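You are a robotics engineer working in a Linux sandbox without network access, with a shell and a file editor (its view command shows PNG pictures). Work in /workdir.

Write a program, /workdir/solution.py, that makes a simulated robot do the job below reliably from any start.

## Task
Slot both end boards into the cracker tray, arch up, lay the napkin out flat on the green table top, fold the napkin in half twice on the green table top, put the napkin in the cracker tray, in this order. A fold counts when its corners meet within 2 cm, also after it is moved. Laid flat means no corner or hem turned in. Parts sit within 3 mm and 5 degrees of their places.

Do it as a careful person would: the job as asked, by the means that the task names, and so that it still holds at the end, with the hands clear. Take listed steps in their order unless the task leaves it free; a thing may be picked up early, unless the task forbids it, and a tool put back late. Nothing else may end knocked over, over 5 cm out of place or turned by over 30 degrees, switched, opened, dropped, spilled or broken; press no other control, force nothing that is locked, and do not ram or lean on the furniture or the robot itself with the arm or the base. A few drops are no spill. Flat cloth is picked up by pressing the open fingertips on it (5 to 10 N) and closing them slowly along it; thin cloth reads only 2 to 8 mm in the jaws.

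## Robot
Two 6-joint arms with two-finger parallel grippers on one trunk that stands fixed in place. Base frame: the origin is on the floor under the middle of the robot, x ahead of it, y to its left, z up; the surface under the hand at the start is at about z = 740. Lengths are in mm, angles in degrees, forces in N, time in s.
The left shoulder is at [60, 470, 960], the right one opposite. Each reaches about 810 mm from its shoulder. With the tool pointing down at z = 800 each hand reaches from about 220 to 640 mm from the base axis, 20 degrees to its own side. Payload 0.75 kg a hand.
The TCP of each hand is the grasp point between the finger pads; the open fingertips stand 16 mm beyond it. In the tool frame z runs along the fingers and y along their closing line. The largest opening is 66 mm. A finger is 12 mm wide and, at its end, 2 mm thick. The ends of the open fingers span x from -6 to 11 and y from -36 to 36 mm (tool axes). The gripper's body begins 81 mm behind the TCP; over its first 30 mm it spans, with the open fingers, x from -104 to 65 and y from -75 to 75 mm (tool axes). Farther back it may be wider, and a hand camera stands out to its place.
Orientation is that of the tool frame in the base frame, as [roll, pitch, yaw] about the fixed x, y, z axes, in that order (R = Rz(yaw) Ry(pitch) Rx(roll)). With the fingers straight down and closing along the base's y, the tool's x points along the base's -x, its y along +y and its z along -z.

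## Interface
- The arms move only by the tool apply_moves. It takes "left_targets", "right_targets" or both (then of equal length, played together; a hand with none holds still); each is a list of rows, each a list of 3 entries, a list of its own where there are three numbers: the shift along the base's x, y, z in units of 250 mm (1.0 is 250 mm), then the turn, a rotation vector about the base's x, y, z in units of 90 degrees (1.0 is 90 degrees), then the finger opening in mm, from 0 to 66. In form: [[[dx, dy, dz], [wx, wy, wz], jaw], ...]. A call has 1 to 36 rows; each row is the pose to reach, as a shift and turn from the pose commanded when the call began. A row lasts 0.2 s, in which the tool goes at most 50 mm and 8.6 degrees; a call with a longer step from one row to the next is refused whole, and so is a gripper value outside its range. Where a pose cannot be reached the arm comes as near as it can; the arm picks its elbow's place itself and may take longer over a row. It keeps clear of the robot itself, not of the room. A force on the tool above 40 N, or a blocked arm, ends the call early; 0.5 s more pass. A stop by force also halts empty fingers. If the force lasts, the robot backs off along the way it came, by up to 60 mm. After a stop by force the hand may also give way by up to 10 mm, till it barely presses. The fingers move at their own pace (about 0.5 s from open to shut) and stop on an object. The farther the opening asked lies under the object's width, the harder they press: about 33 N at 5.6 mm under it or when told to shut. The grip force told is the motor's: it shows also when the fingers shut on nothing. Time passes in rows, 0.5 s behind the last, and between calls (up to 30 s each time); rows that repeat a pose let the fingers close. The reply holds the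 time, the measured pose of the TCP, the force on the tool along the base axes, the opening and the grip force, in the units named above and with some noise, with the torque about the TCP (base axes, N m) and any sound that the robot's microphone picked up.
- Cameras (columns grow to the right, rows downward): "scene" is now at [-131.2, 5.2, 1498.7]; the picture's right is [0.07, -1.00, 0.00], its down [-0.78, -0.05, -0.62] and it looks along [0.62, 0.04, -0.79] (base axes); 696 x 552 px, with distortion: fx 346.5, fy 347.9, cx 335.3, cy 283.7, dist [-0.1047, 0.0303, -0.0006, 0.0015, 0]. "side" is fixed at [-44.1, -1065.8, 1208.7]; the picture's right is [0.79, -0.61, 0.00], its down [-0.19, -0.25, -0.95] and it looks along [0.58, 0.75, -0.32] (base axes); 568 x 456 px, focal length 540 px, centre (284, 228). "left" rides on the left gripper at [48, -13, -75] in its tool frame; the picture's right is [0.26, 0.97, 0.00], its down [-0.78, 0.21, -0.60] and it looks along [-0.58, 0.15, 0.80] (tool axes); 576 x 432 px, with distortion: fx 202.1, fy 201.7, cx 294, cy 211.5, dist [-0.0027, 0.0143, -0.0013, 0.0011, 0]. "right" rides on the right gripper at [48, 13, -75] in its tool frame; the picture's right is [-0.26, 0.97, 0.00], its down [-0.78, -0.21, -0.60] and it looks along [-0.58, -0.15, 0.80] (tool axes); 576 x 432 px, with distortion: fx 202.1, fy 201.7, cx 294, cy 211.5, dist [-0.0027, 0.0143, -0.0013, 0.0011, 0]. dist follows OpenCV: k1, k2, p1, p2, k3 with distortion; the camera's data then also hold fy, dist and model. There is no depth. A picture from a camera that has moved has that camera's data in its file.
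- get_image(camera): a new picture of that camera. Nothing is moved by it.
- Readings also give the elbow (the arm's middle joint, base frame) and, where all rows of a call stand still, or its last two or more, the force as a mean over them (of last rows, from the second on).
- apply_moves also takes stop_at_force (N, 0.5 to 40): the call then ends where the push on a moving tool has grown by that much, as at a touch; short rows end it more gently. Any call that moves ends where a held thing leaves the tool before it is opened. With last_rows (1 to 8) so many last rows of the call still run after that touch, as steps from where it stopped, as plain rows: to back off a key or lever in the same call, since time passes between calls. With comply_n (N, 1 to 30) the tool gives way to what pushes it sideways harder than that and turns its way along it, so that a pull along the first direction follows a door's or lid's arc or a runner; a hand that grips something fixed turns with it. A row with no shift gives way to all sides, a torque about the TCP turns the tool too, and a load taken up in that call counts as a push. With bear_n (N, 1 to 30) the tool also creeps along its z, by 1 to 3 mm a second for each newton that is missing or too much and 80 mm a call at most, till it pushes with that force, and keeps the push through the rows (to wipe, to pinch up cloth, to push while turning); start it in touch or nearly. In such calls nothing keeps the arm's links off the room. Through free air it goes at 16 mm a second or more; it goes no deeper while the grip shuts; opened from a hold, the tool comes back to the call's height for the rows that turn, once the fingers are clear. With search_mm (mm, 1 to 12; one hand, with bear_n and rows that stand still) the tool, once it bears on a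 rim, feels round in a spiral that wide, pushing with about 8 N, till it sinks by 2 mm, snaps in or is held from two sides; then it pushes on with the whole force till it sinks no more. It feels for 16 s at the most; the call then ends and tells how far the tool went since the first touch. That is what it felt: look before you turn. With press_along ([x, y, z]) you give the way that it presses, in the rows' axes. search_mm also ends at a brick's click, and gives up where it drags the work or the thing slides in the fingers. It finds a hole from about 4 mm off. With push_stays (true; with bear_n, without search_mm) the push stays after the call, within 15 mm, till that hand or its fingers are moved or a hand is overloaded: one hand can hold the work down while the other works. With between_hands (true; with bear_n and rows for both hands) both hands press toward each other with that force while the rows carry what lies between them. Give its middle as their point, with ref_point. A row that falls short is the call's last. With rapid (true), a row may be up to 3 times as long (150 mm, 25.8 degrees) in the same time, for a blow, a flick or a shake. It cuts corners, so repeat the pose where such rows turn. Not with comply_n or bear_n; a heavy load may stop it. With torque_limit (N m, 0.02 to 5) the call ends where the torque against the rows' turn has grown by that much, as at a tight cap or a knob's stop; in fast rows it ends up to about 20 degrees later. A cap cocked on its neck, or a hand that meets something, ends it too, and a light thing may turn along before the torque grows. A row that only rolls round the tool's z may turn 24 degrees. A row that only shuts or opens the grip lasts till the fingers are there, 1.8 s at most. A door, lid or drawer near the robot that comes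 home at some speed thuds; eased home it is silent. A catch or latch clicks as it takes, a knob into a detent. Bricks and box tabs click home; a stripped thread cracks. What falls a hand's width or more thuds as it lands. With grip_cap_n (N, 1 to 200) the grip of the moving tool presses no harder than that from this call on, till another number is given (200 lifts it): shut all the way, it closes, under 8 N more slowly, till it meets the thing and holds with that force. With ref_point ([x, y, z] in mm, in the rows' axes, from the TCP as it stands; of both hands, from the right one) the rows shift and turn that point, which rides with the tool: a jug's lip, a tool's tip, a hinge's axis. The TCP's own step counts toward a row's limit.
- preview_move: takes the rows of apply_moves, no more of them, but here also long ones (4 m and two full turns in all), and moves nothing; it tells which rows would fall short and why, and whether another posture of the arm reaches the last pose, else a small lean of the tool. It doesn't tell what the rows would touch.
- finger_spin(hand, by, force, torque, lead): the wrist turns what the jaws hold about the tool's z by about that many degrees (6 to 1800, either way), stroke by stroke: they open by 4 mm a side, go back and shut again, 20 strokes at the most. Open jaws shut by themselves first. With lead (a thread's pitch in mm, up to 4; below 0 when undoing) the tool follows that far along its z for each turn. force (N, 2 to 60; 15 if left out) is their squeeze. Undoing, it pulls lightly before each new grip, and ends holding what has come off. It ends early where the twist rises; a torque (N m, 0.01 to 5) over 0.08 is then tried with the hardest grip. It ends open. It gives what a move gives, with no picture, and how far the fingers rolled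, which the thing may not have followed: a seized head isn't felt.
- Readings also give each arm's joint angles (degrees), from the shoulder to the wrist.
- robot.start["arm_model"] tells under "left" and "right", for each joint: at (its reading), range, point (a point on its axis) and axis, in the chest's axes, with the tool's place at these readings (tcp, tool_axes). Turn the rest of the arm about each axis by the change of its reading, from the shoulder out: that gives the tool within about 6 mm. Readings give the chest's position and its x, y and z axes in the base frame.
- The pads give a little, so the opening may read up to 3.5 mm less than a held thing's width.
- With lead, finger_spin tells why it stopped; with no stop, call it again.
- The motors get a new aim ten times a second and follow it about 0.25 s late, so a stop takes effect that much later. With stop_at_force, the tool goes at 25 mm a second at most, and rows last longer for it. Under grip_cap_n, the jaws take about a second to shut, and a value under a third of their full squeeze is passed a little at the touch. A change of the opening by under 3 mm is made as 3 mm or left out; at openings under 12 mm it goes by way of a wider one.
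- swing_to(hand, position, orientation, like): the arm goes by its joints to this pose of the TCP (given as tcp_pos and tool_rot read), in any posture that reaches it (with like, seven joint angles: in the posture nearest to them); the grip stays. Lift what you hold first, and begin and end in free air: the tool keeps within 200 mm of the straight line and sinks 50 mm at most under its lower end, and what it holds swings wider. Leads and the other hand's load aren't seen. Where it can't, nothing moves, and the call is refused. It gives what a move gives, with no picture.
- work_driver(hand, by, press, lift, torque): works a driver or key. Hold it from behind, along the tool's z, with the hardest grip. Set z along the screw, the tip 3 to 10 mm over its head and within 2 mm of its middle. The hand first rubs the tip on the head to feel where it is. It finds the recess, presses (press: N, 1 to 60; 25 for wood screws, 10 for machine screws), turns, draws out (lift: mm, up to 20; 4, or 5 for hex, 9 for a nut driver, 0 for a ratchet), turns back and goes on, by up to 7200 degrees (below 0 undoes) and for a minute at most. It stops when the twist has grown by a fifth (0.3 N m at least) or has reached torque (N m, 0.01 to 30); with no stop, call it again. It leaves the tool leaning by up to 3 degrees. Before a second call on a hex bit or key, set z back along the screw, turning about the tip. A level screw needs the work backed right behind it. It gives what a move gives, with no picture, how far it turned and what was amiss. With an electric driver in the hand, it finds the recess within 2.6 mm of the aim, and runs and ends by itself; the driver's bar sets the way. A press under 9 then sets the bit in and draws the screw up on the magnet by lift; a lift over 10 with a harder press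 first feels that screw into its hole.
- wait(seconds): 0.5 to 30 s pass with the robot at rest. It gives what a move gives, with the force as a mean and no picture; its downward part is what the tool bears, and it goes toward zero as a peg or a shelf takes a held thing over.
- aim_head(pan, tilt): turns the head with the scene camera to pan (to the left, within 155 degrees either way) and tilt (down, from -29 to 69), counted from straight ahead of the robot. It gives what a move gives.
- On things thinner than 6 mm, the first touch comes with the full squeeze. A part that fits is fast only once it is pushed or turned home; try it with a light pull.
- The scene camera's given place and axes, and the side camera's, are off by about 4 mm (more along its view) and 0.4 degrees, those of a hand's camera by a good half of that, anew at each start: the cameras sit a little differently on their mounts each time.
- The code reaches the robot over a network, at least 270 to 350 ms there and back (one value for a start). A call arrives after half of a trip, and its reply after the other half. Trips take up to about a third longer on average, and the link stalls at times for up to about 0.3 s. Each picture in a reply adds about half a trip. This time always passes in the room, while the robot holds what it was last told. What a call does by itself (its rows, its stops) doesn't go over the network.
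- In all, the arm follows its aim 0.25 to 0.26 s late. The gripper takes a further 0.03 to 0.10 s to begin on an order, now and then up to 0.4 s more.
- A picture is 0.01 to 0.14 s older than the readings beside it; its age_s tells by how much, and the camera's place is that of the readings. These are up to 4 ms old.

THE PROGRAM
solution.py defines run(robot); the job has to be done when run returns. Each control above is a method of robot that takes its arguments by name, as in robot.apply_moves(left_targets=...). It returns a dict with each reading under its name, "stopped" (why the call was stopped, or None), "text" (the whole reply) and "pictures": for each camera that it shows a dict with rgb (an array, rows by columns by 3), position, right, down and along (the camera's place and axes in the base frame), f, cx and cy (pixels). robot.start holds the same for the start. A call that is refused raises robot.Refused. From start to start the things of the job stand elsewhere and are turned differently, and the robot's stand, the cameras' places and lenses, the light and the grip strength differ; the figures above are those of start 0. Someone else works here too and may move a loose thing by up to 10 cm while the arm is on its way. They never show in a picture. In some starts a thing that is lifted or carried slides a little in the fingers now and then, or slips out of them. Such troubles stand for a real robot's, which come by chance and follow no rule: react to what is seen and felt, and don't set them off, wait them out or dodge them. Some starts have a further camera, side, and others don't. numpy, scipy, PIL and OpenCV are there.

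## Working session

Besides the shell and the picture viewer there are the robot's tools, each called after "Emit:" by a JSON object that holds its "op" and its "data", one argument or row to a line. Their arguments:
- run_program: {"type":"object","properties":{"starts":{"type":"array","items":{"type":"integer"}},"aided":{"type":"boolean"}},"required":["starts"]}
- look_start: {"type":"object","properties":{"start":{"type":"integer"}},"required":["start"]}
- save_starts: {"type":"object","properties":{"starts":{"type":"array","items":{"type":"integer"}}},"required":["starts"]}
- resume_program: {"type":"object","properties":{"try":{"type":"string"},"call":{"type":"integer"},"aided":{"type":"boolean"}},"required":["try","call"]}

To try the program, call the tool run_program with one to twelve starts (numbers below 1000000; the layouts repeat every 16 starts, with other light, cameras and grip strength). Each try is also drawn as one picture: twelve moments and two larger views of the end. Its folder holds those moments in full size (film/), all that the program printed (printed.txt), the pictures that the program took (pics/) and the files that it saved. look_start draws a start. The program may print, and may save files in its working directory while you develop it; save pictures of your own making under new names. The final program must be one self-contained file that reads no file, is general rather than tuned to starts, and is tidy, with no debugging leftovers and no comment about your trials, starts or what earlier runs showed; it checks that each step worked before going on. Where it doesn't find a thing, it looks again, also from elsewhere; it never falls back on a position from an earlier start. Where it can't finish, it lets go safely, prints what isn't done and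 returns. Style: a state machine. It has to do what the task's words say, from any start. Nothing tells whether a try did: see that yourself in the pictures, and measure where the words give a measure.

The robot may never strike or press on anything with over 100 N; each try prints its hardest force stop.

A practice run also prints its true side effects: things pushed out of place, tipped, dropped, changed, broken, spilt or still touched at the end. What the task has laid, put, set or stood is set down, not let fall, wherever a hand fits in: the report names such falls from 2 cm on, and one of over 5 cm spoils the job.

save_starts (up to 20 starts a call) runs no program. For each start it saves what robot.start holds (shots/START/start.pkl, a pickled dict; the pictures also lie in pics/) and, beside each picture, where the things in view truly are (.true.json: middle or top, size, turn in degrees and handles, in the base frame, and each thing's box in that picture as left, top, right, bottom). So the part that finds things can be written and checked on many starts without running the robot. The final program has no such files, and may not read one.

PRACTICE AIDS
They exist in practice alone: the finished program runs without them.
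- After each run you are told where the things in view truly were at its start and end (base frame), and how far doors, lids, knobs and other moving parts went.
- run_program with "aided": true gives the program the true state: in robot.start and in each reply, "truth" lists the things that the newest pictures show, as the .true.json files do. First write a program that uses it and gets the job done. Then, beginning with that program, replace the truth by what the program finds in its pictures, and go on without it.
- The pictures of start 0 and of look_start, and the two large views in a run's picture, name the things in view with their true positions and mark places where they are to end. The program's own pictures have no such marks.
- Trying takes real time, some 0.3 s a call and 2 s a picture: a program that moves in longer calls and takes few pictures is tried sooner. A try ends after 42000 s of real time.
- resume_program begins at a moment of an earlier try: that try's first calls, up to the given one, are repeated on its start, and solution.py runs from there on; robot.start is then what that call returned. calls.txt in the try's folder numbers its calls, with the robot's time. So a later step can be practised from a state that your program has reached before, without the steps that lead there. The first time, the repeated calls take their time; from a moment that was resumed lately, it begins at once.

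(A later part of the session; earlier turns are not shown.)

```bash
cd /workdir; cat src/f_boards.py
```

```text
# ---------------------------------------------------------------- the end boards

GRIP_Z, BOARD_JAW, SLOT_DEPTH, CARRY_LIFT = BOARD_HEIGHT - 13, 30.0, WALL_TOP - TRAY_FLOOR, 84.0
PASSING_PLACE = (400.0, -20.0, 915.0)
BOARD_CORE = box([-40, 0, 40], [0], [12, 40])
GRIPS = [(yaw, lean, along) for yaw in (0, 180) for lean in (30, 35, 20, 10, 0) for along in (0, -15, 15, -30, 30, -42, 42)]


def board_grip(yaw, lean, along):
    """The tool on a board's top edge, in the board's axes."""
    return tool_pose([along, 0, GRIP_Z], yaw, lean) @ pose([-PAD_X, 0, 0])


def keeps_clear(T, gap, bodies, margin=4.0):
    points = apply(T, hand_points(gap))
    low = points[points[:, 2] < PLATFORM_TOP + 2 + margin]
    return (points[:, 2].min() > TABLE_Z + margin and not np.any(low[:, 0] < PLATFORM_X + 2 + margin)
            and all(body.clearance(points) > margin for body in bodies))


def by_faces(arm):
    return arm.jaw == 0 and 5 < arm.gap < 13


def by_edges(arm):
    return arm.jaw == 0 and BOARD_HEIGHT - 9 < arm.gap < BOARD_HEIGHT + 4


def ease(arm, T, heights, least=2.0):
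    """A cost that grows toward the end of the arm's reach at a pose and these heights over it; inf beyond."""
    slack = min(arm.slack(shifted(T, UP * height)) for height in heights)
    return np.inf if slack < least else (max(9 - slack, 0) / 4) ** 2


def tipped_poses(arm, board, grip, height):
    """(cost, tool pose, degrees) for a grip on a board that is tipped toward the robot about this height."""
    pivot = pose(UP * height)
    for tipped in (0, 4, 8, 12, 18, 26):
        T = board @ pivot @ pose(rotation=rot_x(tipped)) @ inverse(pivot) @ grip
        cost = ease(arm, T, (0, 45)) + (tipped / 6) ** 2 + 8 * (tipped > 8)
        if cost < np.inf:
            yield cost, T, tipped
        if cost < 0.5:
            return


def ways_to_take(arm, board, others, grips=GRIPS):
    """(cost, tool pose, opening, grip) for a board that stands upright."""
    found = []
    for yaw, lean, along in grips:
        grip = board_grip(yaw, lean, along)
        for cost, T, tipped in tipped_poses(arm, board, grip, 25):
            if keeps_clear(T, BOARD_JAW, others):
                found.append((cost + ((lean - 30) / 25) ** 2 + (along / 40) ** 2, T, BOARD_JAW + 0.7 * tipped, grip))
    return sorted(found, key=lambda way: way[0])


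def ways_to_seat(arm, start, grip, tray, side, margin):
    """(cost, the board's pose in the tray's axes) for a board held with this grip, coming from the start pose."""
    found = []
    for half_turn in (0, 180):
        seat = slot_pose(side) @ pose(rotation=rot_z(half_turn))
        T = tray[0].frame.world @ seat @ grip
        cost = ease(arm, T, (0, CARRY_LIFT), max(margin / 2, 0))
        if cost < np.inf and keeps_clear(T, BOARD_JAW, tray, margin):
            cost += 2 * (not keeps_clear(T, BOARD_JAW, tray, margin + 6))
            roll = arm.joints(T)[5]
            found.append((cost + (max(abs(roll) - 110, 0) / 50) ** 2 + abs(roll - arm.joints(start)[5]) / 150, seat))
    return sorted(found, key=lambda way: way[0])


def plan_fetch(arm, board, others, tray, side, suits=lambda T: True):
    """The best (tool in the board's axes, opening) that takes a standing board so that it can go into this slot; or None."""
    plans = []
    for cost, T, jaw, grip in [way for way in ways_to_take(arm, board, others + tray) if suits(way[1])][:30]:
        plans += [(cost + way[0], inverse(board) @ T, jaw) for way in ways_to_seat(arm, T, grip, tray, side, 4.0)[:1]]
    return min(plans, key=lambda plan: plan[0])[1:] if plans else None


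def plan_pull(arm, rack, grip, tray, table, before):
    """The least (move in its own axes, tool pose) that brings the rack within easy reach, after the moves before."""
    home, options = rack[0].frame.world, []
    outline = np.array([[x, y, 0] for x in np.linspace(-118, 118, 9) for y in (-40, 40)])
    walls = Body(Solid([box([-125, 125], [-128, 128], [-50, 50])]), tray[0].frame)
    margin = min(walls.clearance(apply(home, outline)) - 1, 10)
    tallest = max(table.at(table.height, apply(home, outline)).max(), TABLE_Z + LOW_THINGS)
    for shift, swing in itertools.product((0, 10, 20, 30, 38, 55, 75), (0, -7, 7, -14, 14, -21, 21)):
        move = pose([0, -shift, 0], rot_z(swing))
        T, (distance, angle) = home @ move, apart(before @ move, pose())
        held = min(tipped_poses(arm, T @ rack[1].frame.local, grip, 8), key=lambda way: way[0], default=None)
        if (held is None or walls.clearance(apply(T, outline)) < margin
                or table.at(table.height, apply(T, outline)).max() > tallest):
            continue
        cost = 0.5 * held[0] + 3 * (shift != 0 or swing != 0) + (distance / 25) ** 2 + (angle / 15) ** 2
        cost += 30 * (distance > 42 or angle > 24)
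        if len(rack) == 3:
            ways = ways_to_take(arm, T @ rack[2].frame.guess, tray, GRIPS[::3])
            cost += ways[0][0] if ways else 60
        options.append((cost, move, held[1]))
    return min(options, key=lambda option: option[0])[1:] if options else (pose(), None)


def face_of(board):
    """Axes in the middle of a lying board's upper face, with x along the board and z out of the face."""
    return board @ BOARD_MIDDLE @ pose(rotation=rot_x(-90 * np.sign(board[2, 1]))) @ pose(UP * 5)


def plan_picking(arm, board, bodies, margin):
    """The best tool pose, or None, with the open fingers beside both long edges of a lying board."""
    found, face = [], face_of(board)
    for yaw, lean, along in itertools.product((0, 180), range(-40, 41, 10), (0, -20, 20, -38, 38)):
        T = face @ touch_pose(np.array([along, 0, -8.5]), yaw, lean, yaw, WIDE_GAP)
        cost, tips = ease(arm, T, (0, 45)), apply(T, box([-1, 10], [-35, 35], [TIP - 6]))
        if cost < np.inf and keeps_clear(T, WIDE_GAP, bodies, margin) and all(body.clearance(tips) > margin for body in bodies):
            found.append((cost + (lean / 25) ** 2 + (along / 40) ** 2 + effort(arm, T, 11), T))
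    return min(found, key=lambda way: way[0])[1] if found else None


def plan_slide(arm, board, bodies, table):
    """The shortest stroke of the fingertips that slides a lying board, along and then across, to where it can be picked up."""
    face, points = face_of(board), apply(board, BOARD.points[::3]) + UP * 2
    outward = bearing(face[:3, 3] - SHOULDER[arm.name])
    margin = min(0, *(body.clearance(points) for body in bodies)) - 3
    tallest = max(table.at(table.height, points).max(), TABLE_Z + LOW_THINGS) + 15
    for step in sorted(itertools.product(range(-210, 211, 30), (0, -20, 20, -45, 45, -70, 70, -110, 110)), key=np.linalg.norm):
        shifts = np.cumsum([np.zeros(3), *(face[:3, :2] * step).T], axis=0) * [1, 1, 0]
        swept = np.vstack([points + shift for shift in np.linspace(shifts[:-1], shifts[1:], 5).reshape(-1, 3)])
        if (min(body.clearance(swept) for body in bodies) < margin or table.at(table.height, swept).max() > tallest
                or swept[:, 0].min() < table.near or plan_picking(arm, shifted(board, shifts[-1]), bodies, 5) is None):
            continue
        for lead, lean, off in itertools.product((0, 40, 75), range(0, 64, 9), (0, -45, 45, -90, 90)):
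            stroke = [touch_pose(face[:3, 3] + lead * unit(shifts[1]) + 1.1 * shift, outward + 180 + off, lean, outward, STROKE_GAP)
                      for shift in shifts]
            if all(ease(arm, T, (0, 45)) < 2 and keeps_clear(T, STROKE_GAP, bodies) for T in stroke):
                return stroke
    raise Setback("the fallen board is out of reach")


def righting(board):
    """Poses in which a board in the air turns upright about its length."""
    upright = pose(PASSING_PLACE, rot_z(90 * np.sign(board[1, 0])))
    return [blend(board @ BOARD_MIDDLE, upright, part) @ inverse(BOARD_MIDDLE) for part in np.linspace(0, 1, 5)]


def plan_passing(arm, grip, other):
    """(the board's pose, the other hand's grip) to pass a board that is held by its edges, so that it can be turned upright."""
    found = []
    for end, yaw, pitch, roll, aside, about in itertools.product((1, -1), (0, -20, 20), (0, 18, 36), (90, 65, 115), (0, -50), (0, 180)):
        attitude = rot_x(pitch) @ rot_z(90 * end + yaw) @ rot_x(-roll * np.sign(grip[1, 2]))
        board = pose(np.add(PASSING_PLACE, [0, aside, 0]), attitude) @ inverse(BOARD_MIDDLE)
        hold = tool_pose([end * (BOARD_HALF - 24), 0, 22], about, 45, 90 + 90 * end) @ pose([-PAD_X, 0, 0])
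        way = [board @ hold @ pose(-UP * 100)] + [T @ hold for T in righting(board)]
        cost = ease(arm, board @ grip, (0, 55)) + max(ease(other, T, [0], 6) for T in way)
        if cost < np.inf and other.follows(way) and hands_apart([board @ grip, board @ hold], WIDE_GAP):
            cost += np.abs(other.joints(way[1]) - other.joints(way[-1])).sum() / 150 + effort(other, way[1], 11)
            found.append((cost + abs(arm.joints(board @ grip)[5] - arm.q[5]) / 150 + abs(roll - 90) / 50, board, hold))
    if not found:
        raise Setback("the board cannot be passed to the other hand")
    return min(found, key=lambda option: option[0])[1:]


class Joiner:
    """Moves boards into the tray with one hand, watching with its camera and the scene camera.

    The other hand helps to turn a fallen board upright. Their grips are kept as the tool's pose in the board's axes.
    """

    def __init__(self, rig, arm, helper):
        self.rig, self.arm, self.helper = rig, arm, helper
        self.drift, self.grip, self.helping, self.last_place = np.eye(4), None, None, arm.tip

    def look(self):
        return [self.rig.look(self.arm, 1.5, 0.5), self.rig.look()]

    def measure(self, shots, bodies, others=()):
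        """Fits bodies to the pictures and notes how far the hand truly is from its reading; returns the agreements."""
        scores = fit(shots, bodies, others, outline=(9, 5), edge=(3, 2, 1.5))
        self.drift = self.arm.pose @ inverse(shots[0].hand.world)
        return scores

    def go(self, path, **options):
        return self.rig.move({self.arm: [self.drift @ T for T in path]}, **options)

    def back_off(self):
        if self.grip is not None:
            self.last_place = self.arm.tip
        self.rig.grip([self.arm], WIDE_GAP if self.arm.gap > 45 else BOARD_JAW)
        self.rig.move({self.arm: self.arm.nearest(shifted(self.arm.pose, UP * 55))}, speed=110)
        self.grip = None

    def holds(self):
        return self.grip is not None and (by_faces(self.arm) or by_edges(self.arm))

    def close_on(self, bodies, others, grip, jaw, back, held):
        """Looks at the first of these bodies, a board, from just behind a grip, and shuts the fingers on it."""
        rig, arm, board = self.rig, self.arm, bodies[0].frame
        rig.travel({arm: arm.nearest(shifted(board.world @ grip, back * 45))}, jaw=jaw, height=880)
        if self.measure(self.look(), bodies, others)[:, 0].mean() < 0.45:
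            raise Setback("the board is not where it was")
        for heights in ((30, 13), (0,)):
            way = [arm.nearest(self.drift @ shifted(board.world @ grip, back * height)) for height in heights]
            if rig.move({arm: way}, speed=70, hold=1)["stopped"]:
                raise Setback("the fingers met something on the way to the board")
            rig.settle({arm: way[-1]})
        rig.grip([arm], 0.0)
        if not held(arm):
            raise Setback("the fingers did not get hold of the board")
        self.grip = inverse(board.world) @ inverse(self.drift) @ arm.pose

    def take(self, bodies, others, plan):
        """Takes the first of these bodies, a standing board, by its faces."""
        if plan is None:
            raise Setback("the board is out of reach")
        self.close_on(bodies, others, *plan, bodies[0].frame.world[:3, 2], by_faces)
        yaw = 0 if self.grip[0, 0] > 0 else 180
        lean = math.degrees(math.atan2(self.grip[0, 2], -self.grip[2, 2])) * (1 if yaw == 0 else -1)
        self.grip = tool_pose(self.grip[:3, 3] * [1, 0, 1], yaw, lean)

    def locate(self, guesses, bodies, others):
        """Looks from two sides at a board that is near one of these poses, and at the bodies beside it; returns its pose."""
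        rig, arm = self.rig, self.arm
        middle, shots = apply(guesses[0], BOARD_MIDDLE[:3, 3]), [rig.look()]
        for side in (-35, 35):
            back = bearing(SHOULDER[arm.name] - middle) + side
            rig.travel({arm: arm.nearest(viewing_pose(middle, middle + 170 * heading(back) + UP * 190, back, 42))}, jaw=WIDE_GAP)
            shots.append(rig.look(arm, 1.5, 0.5))
        fits = [best_fit(shots, [[loose_board(T)]], outline=(30, 15, 8, 4), likeness=board_likeness) for T in guesses]
        fits += [best_fit(shots, [[loose_board(T)]], bodies, outline=(30, 15, 8, 4), likeness=board_likeness) for T in guesses[-3:]]
        board = max((score * all(body.clearance(apply(board.frame.world, BOARD_CORE)) > -1 for body in bodies), k, board)
                    for k, ((board,), score) in enumerate(fits))[2]
        twins = [board.frame.world @ BOARD_MIDDLE @ pose(rotation=rot_x(turn)) @ inverse(BOARD_MIDDLE) for turn in (0, 180)]
        (board,), _ = best_fit(shots, [[loose_board(T, 0.5)] for T in twins], bodies, outline=(15, 8, 4), likeness=board_likeness)
        if fit(shots, [board] + bodies, others)[:, 0].mean() < 0.45:
            raise Setback("the board is not to be made out")
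        self.last_place = board.frame.world[:3, 3]
        return board.frame.world

    def pass_on(self):
        """Gives the board that is held by its edges to the other hand, which takes one end by its faces."""
        rig, arm, helper = self.rig, self.arm, self.helper
        board, hold = plan_passing(arm, self.grip, helper)
        rig.travel({arm: board @ self.grip})
        T = arm.pose @ inverse(self.grip) @ hold
        rig.travel({helper: T @ pose(-UP * 100)}, jaw=WIDE_GAP)
        rig.move({helper: T}, speed=60, hold=1)
        rig.grip([helper], 0.0)
        self.helping = hold
        if not by_faces(helper):
            self.withdraw_helper()
            raise Setback("the other hand did not get hold of the board")

    def turn_upright(self):
        """Leaves the board to the other hand, which turns it upright; returns its pose."""
        self.back_off()
        self.rig.park(self.arm)
        self.rig.move({self.helper: [T @ self.helping for T in righting(self.helper.pose @ inverse(self.helping))]}, speed=100)
        if not by_faces(self.helper):
            raise Setback("the board slipped from the fingers")
        return self.helper.pose @ inverse(self.helping)

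    def withdraw_helper(self):
        self.rig.grip([self.helper], PINCH_GAP)
        self.helping, self.last_place = None, self.helper.tip
        self.rig.move({self.helper: self.helper.nearest(self.helper.pose @ pose(-UP * 90))}, speed=110)
        self.rig.park(self.helper)

    def pull(self, T):
        """Slides the rack over the table by the board that is held in it."""
        self.go([shifted(inverse(self.drift) @ self.arm.pose, UP * 1.5), shifted(T, UP * 1.5)], speed=45, hold=1)

    def lift(self):
        """Draws the board straight up to the height at which it is carried."""
        arm, start = self.arm, self.arm.pose
        rise = TABLE_Z + RACK_FLOOR + GRIP_Z + CARRY_LIFT - start[2, 3]
        if rise > 45:
            self.rig.move({arm: shifted(start, UP * 20)}, speed=50)
            self.rig.move({arm: [arm.nearest(shifted(start, UP * height)) for height in (45, rise)]}, speed=120)
        if not self.holds():
            raise Setback("the board slipped from the fingers")

    def board_in_hand(self, shots, others):
        """The held board as the pictures show it: where it was gripped, or else where it has slid to."""
        best, at_pads = (0.0, None), pose(self.grip[:3, 3])
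        for drop, tilt in itertools.product((0, 9, -9, 18), (0, 10, -10, 22, -22)):
            slid = inverse(self.grip) @ at_pads @ pose(-UP * drop, rot_y(tilt)) @ inverse(at_pads)
            board = Body(BOARD, Frame(slid, Play([5, 0.3, 4], [0.4, 3, 0.4]), Frame(self.arm.pose)))
            _, score = best_fit(shots, [[board]], others, outline=(9, 5), edge=(3, 2), likeness=board_likeness)
            best = max(best, (score, board.frame.local), key=lambda found: found[0])
            if score > 0.6:
                break
        if best[0] < 0.3:
            raise Setback("the board is not to be seen in the fingers")
        return Body(BOARD, Frame(best[1], Play([4, 0.3, 4], [0.4, 3, 0.4]), shots[0].hand))

    def aim(self, tray, seated):
        """Measures the tray and the board in the hand anew; returns the tray's bodies."""
        shots, tray = self.look(), tray_bodies(tray[0].frame.world, seated)
        board = self.board_in_hand(shots, tray)
        scores = self.measure(shots, tray + [board])
        self.grip = inverse(board.frame.local)
        if scores[:, 0].max() < 0.5:
            raise Setback("the tray is not where it was")
        return tray

    def seat(self, tray, seat, seated):
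        """Enters one end of the board, lays it against the wall, then levels the board and presses it down."""
        def at(height, along=0.0, tilt=0.0):
            return tray[0].frame.world @ seat @ pose([along * end, 0, height], rot_y(tilt * end)) @ self.grip

        rig, arm, end = self.rig, self.arm, np.sign(self.grip[0, 0])
        self.drift = np.eye(4)
        rig.travel({arm: at(SLOT_DEPTH + 20)}, height=TABLE_Z + GRIP_Z + CARRY_LIFT)
        for _ in range(3):
            tray = self.aim(tray, seated)
            goal = self.drift @ at(SLOT_DEPTH + 20)
            if np.dot(apart(arm.pose, goal), [1.0, 2.0]) < 12:
                break
            if not keeps_clear(at(0), BOARD_JAW, tray, -2.0):
                raise Setback("the board has turned too far in the fingers")
            rig.move({arm: goal}, speed=80)
        self.go([at(SLOT_DEPTH + 12, -2.5, 3.5)], speed=60, hold=1)
        rig.settle({arm: self.drift @ at(SLOT_DEPTH + 12, -2.5, 3.5)}, 1.2)
        way = [at(SLOT_DEPTH - 3, -2.5, 3.5), at(SLOT_DEPTH - 3, 1.8, 3.5), at(SLOT_DEPTH - 12, 1.5)]
        if not self.go(way, speed=22, hold=1, stop_at_force=22)["stopped"]:
            self.go([at(12, 1.5)], speed=25, stop_at_force=22)
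            rig.play({arm: [(arm.q, 0.0)] * 6}, bear_n=9, press_along=DOWN)
        if by_faces(arm) and (inverse(self.drift) @ arm.pose)[2, 3] < at(7)[2, 3]:
            tray = self.aim(tray, seated)
            off = inverse(at(0) @ inverse(self.grip)) @ inverse(self.drift) @ arm.pose @ inverse(self.grip)
            feet = apply(off, box([-BOARD_HALF, BOARD_HALF], [0], [0]))
            if np.abs(feet[:, 1]).max() < 4 and feet[:, 2].max() < 4:
                self.back_off()
                return tray
        rig.move({arm: arm.nearest(shifted(arm.pose, UP * 45))}, speed=70)
        raise Setback("the board did not go into its slot")

    def put_down(self, tray):
        """Lowers the held board until it touches, over the tray's floor if the hand has it upright, and lets go."""
        if self.helping is None and by_faces(self.arm):
            poses = [tray[0].frame.world @ pose(UP * TRAY_FLOOR, rot_z(yaw)) @ self.grip for yaw in (45, 135, 225, 315)]
            self.rig.travel({self.arm: shifted(max(poses, key=self.arm.slack), UP * 30)}, height=TABLE_Z + GRIP_Z + CARRY_LIFT + 20)
        if self.helping is not None:
            self.turn_upright()
        arm = self.arm if self.helping is None else self.helper
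        self.rig.move({arm: arm.nearest(shifted(arm.pose, UP * (TABLE_Z + 18 - arm.pose[2, 3])))}, speed=25, stop_at_force=10)
        if self.helping is None:
            self.back_off()
        else:
            self.withdraw_helper()
```

```bash
cd /workdir; ls; wc -l src/*; cat build.sh
```

```text
build.sh
dev
pics
runs
shots
solution.py
src
src_024
src_065
src_066
src_067
src_070
src_071
src_096
src_ctx12
src_ctx17
src_ctx18
src_ctx19a
src_ctx20a
src_ctx23
src_ctx25
src_ctx26
src_ctx27
start0
v
   124 src/a_geom.py
   289 src/b_fit.py
   273 src/c_robot.py
   241 src/d_survey.py
   224 src/e_reach.py
   351 src/f_boards.py
   227 src/g_cloth.py
   471 src/h_plans.py
   245 src/i_hands.py
   546 src/j_job.py
  2991 total
  071 result (CLEAN, unaided; 90 min): OK 80(11) 84(10) 85(18.5) 88(17) 90(15) 91(16) 93(13); FAIL 83 (27, unseen), 86 (35, unseen), 89 (91: corner folded back unseen), 81 (layout 1 never flat), 95 (board slipped out, lies on table). = 7/12
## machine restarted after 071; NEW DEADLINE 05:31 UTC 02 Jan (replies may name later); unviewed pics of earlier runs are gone
PLAN (17:30): (B) fold study batch: stepwise swing logs + right-hand pictures, re-swing while K2 is still held, forced nudges; (A) fallen-board recovery; (C) layout 1/7; 86 = tidy accepted seen 23 (slant .65 too small); 83 = top layers short along a hem (no outline evidence)
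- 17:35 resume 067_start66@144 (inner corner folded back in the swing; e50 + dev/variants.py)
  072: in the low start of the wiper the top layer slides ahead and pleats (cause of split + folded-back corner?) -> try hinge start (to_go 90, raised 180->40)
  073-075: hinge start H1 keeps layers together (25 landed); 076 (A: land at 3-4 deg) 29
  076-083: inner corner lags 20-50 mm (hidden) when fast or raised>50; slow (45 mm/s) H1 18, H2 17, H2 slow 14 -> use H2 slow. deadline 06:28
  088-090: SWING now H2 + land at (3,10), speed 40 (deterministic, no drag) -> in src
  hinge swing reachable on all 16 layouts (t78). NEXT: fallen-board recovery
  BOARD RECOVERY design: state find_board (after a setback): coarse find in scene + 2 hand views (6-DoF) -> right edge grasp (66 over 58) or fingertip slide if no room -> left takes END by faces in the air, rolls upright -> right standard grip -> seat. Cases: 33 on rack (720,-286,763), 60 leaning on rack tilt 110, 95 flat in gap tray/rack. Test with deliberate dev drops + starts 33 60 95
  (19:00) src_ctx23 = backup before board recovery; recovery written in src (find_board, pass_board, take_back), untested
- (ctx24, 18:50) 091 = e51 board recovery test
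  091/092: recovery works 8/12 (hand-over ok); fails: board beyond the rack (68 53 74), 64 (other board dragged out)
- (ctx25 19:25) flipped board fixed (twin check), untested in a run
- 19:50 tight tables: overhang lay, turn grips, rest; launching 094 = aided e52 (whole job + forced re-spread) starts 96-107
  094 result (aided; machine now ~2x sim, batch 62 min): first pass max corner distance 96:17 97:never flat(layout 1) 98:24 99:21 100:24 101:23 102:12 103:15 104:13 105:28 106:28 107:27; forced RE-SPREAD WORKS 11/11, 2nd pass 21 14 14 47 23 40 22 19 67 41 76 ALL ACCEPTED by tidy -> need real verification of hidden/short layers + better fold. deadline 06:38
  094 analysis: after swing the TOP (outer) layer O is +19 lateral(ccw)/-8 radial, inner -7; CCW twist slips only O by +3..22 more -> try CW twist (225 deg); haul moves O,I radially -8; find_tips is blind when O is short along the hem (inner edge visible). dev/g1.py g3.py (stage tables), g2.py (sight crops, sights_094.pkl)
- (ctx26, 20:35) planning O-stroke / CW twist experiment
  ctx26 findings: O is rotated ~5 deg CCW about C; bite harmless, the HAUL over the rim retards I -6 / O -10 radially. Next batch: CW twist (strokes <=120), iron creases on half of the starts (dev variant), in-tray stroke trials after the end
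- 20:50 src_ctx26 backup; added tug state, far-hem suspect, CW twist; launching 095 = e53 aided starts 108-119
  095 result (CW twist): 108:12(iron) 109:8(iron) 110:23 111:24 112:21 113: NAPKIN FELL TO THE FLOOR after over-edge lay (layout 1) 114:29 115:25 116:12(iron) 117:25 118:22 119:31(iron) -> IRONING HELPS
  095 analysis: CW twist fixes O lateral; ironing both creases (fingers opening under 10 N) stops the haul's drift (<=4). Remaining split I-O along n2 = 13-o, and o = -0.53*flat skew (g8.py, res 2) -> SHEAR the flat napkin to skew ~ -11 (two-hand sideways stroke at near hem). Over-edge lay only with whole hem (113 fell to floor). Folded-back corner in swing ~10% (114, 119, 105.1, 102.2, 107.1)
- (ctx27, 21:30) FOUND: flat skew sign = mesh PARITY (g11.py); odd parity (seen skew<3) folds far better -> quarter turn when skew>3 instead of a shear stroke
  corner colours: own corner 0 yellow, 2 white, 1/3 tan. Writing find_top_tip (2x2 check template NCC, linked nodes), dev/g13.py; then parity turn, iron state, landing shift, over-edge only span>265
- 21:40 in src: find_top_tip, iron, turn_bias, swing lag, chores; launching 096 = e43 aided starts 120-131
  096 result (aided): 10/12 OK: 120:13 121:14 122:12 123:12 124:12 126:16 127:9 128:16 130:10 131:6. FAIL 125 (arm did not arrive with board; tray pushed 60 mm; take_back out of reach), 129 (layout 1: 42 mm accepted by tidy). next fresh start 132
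#!/bin/bash
# build.sh            -> final program;  build.sh dev/x.py ... -> with harness and experiment
cd /workdir
if [ $# -eq 0 ]; then cat src/[a-z]_*.py > solution.py; else cat src/[a-z]_*.py dev/harness.py "$@" > solution.py; fi
python3 -m py_compile solution.py && rm -rf __pycache__; wc -l solution.py
```

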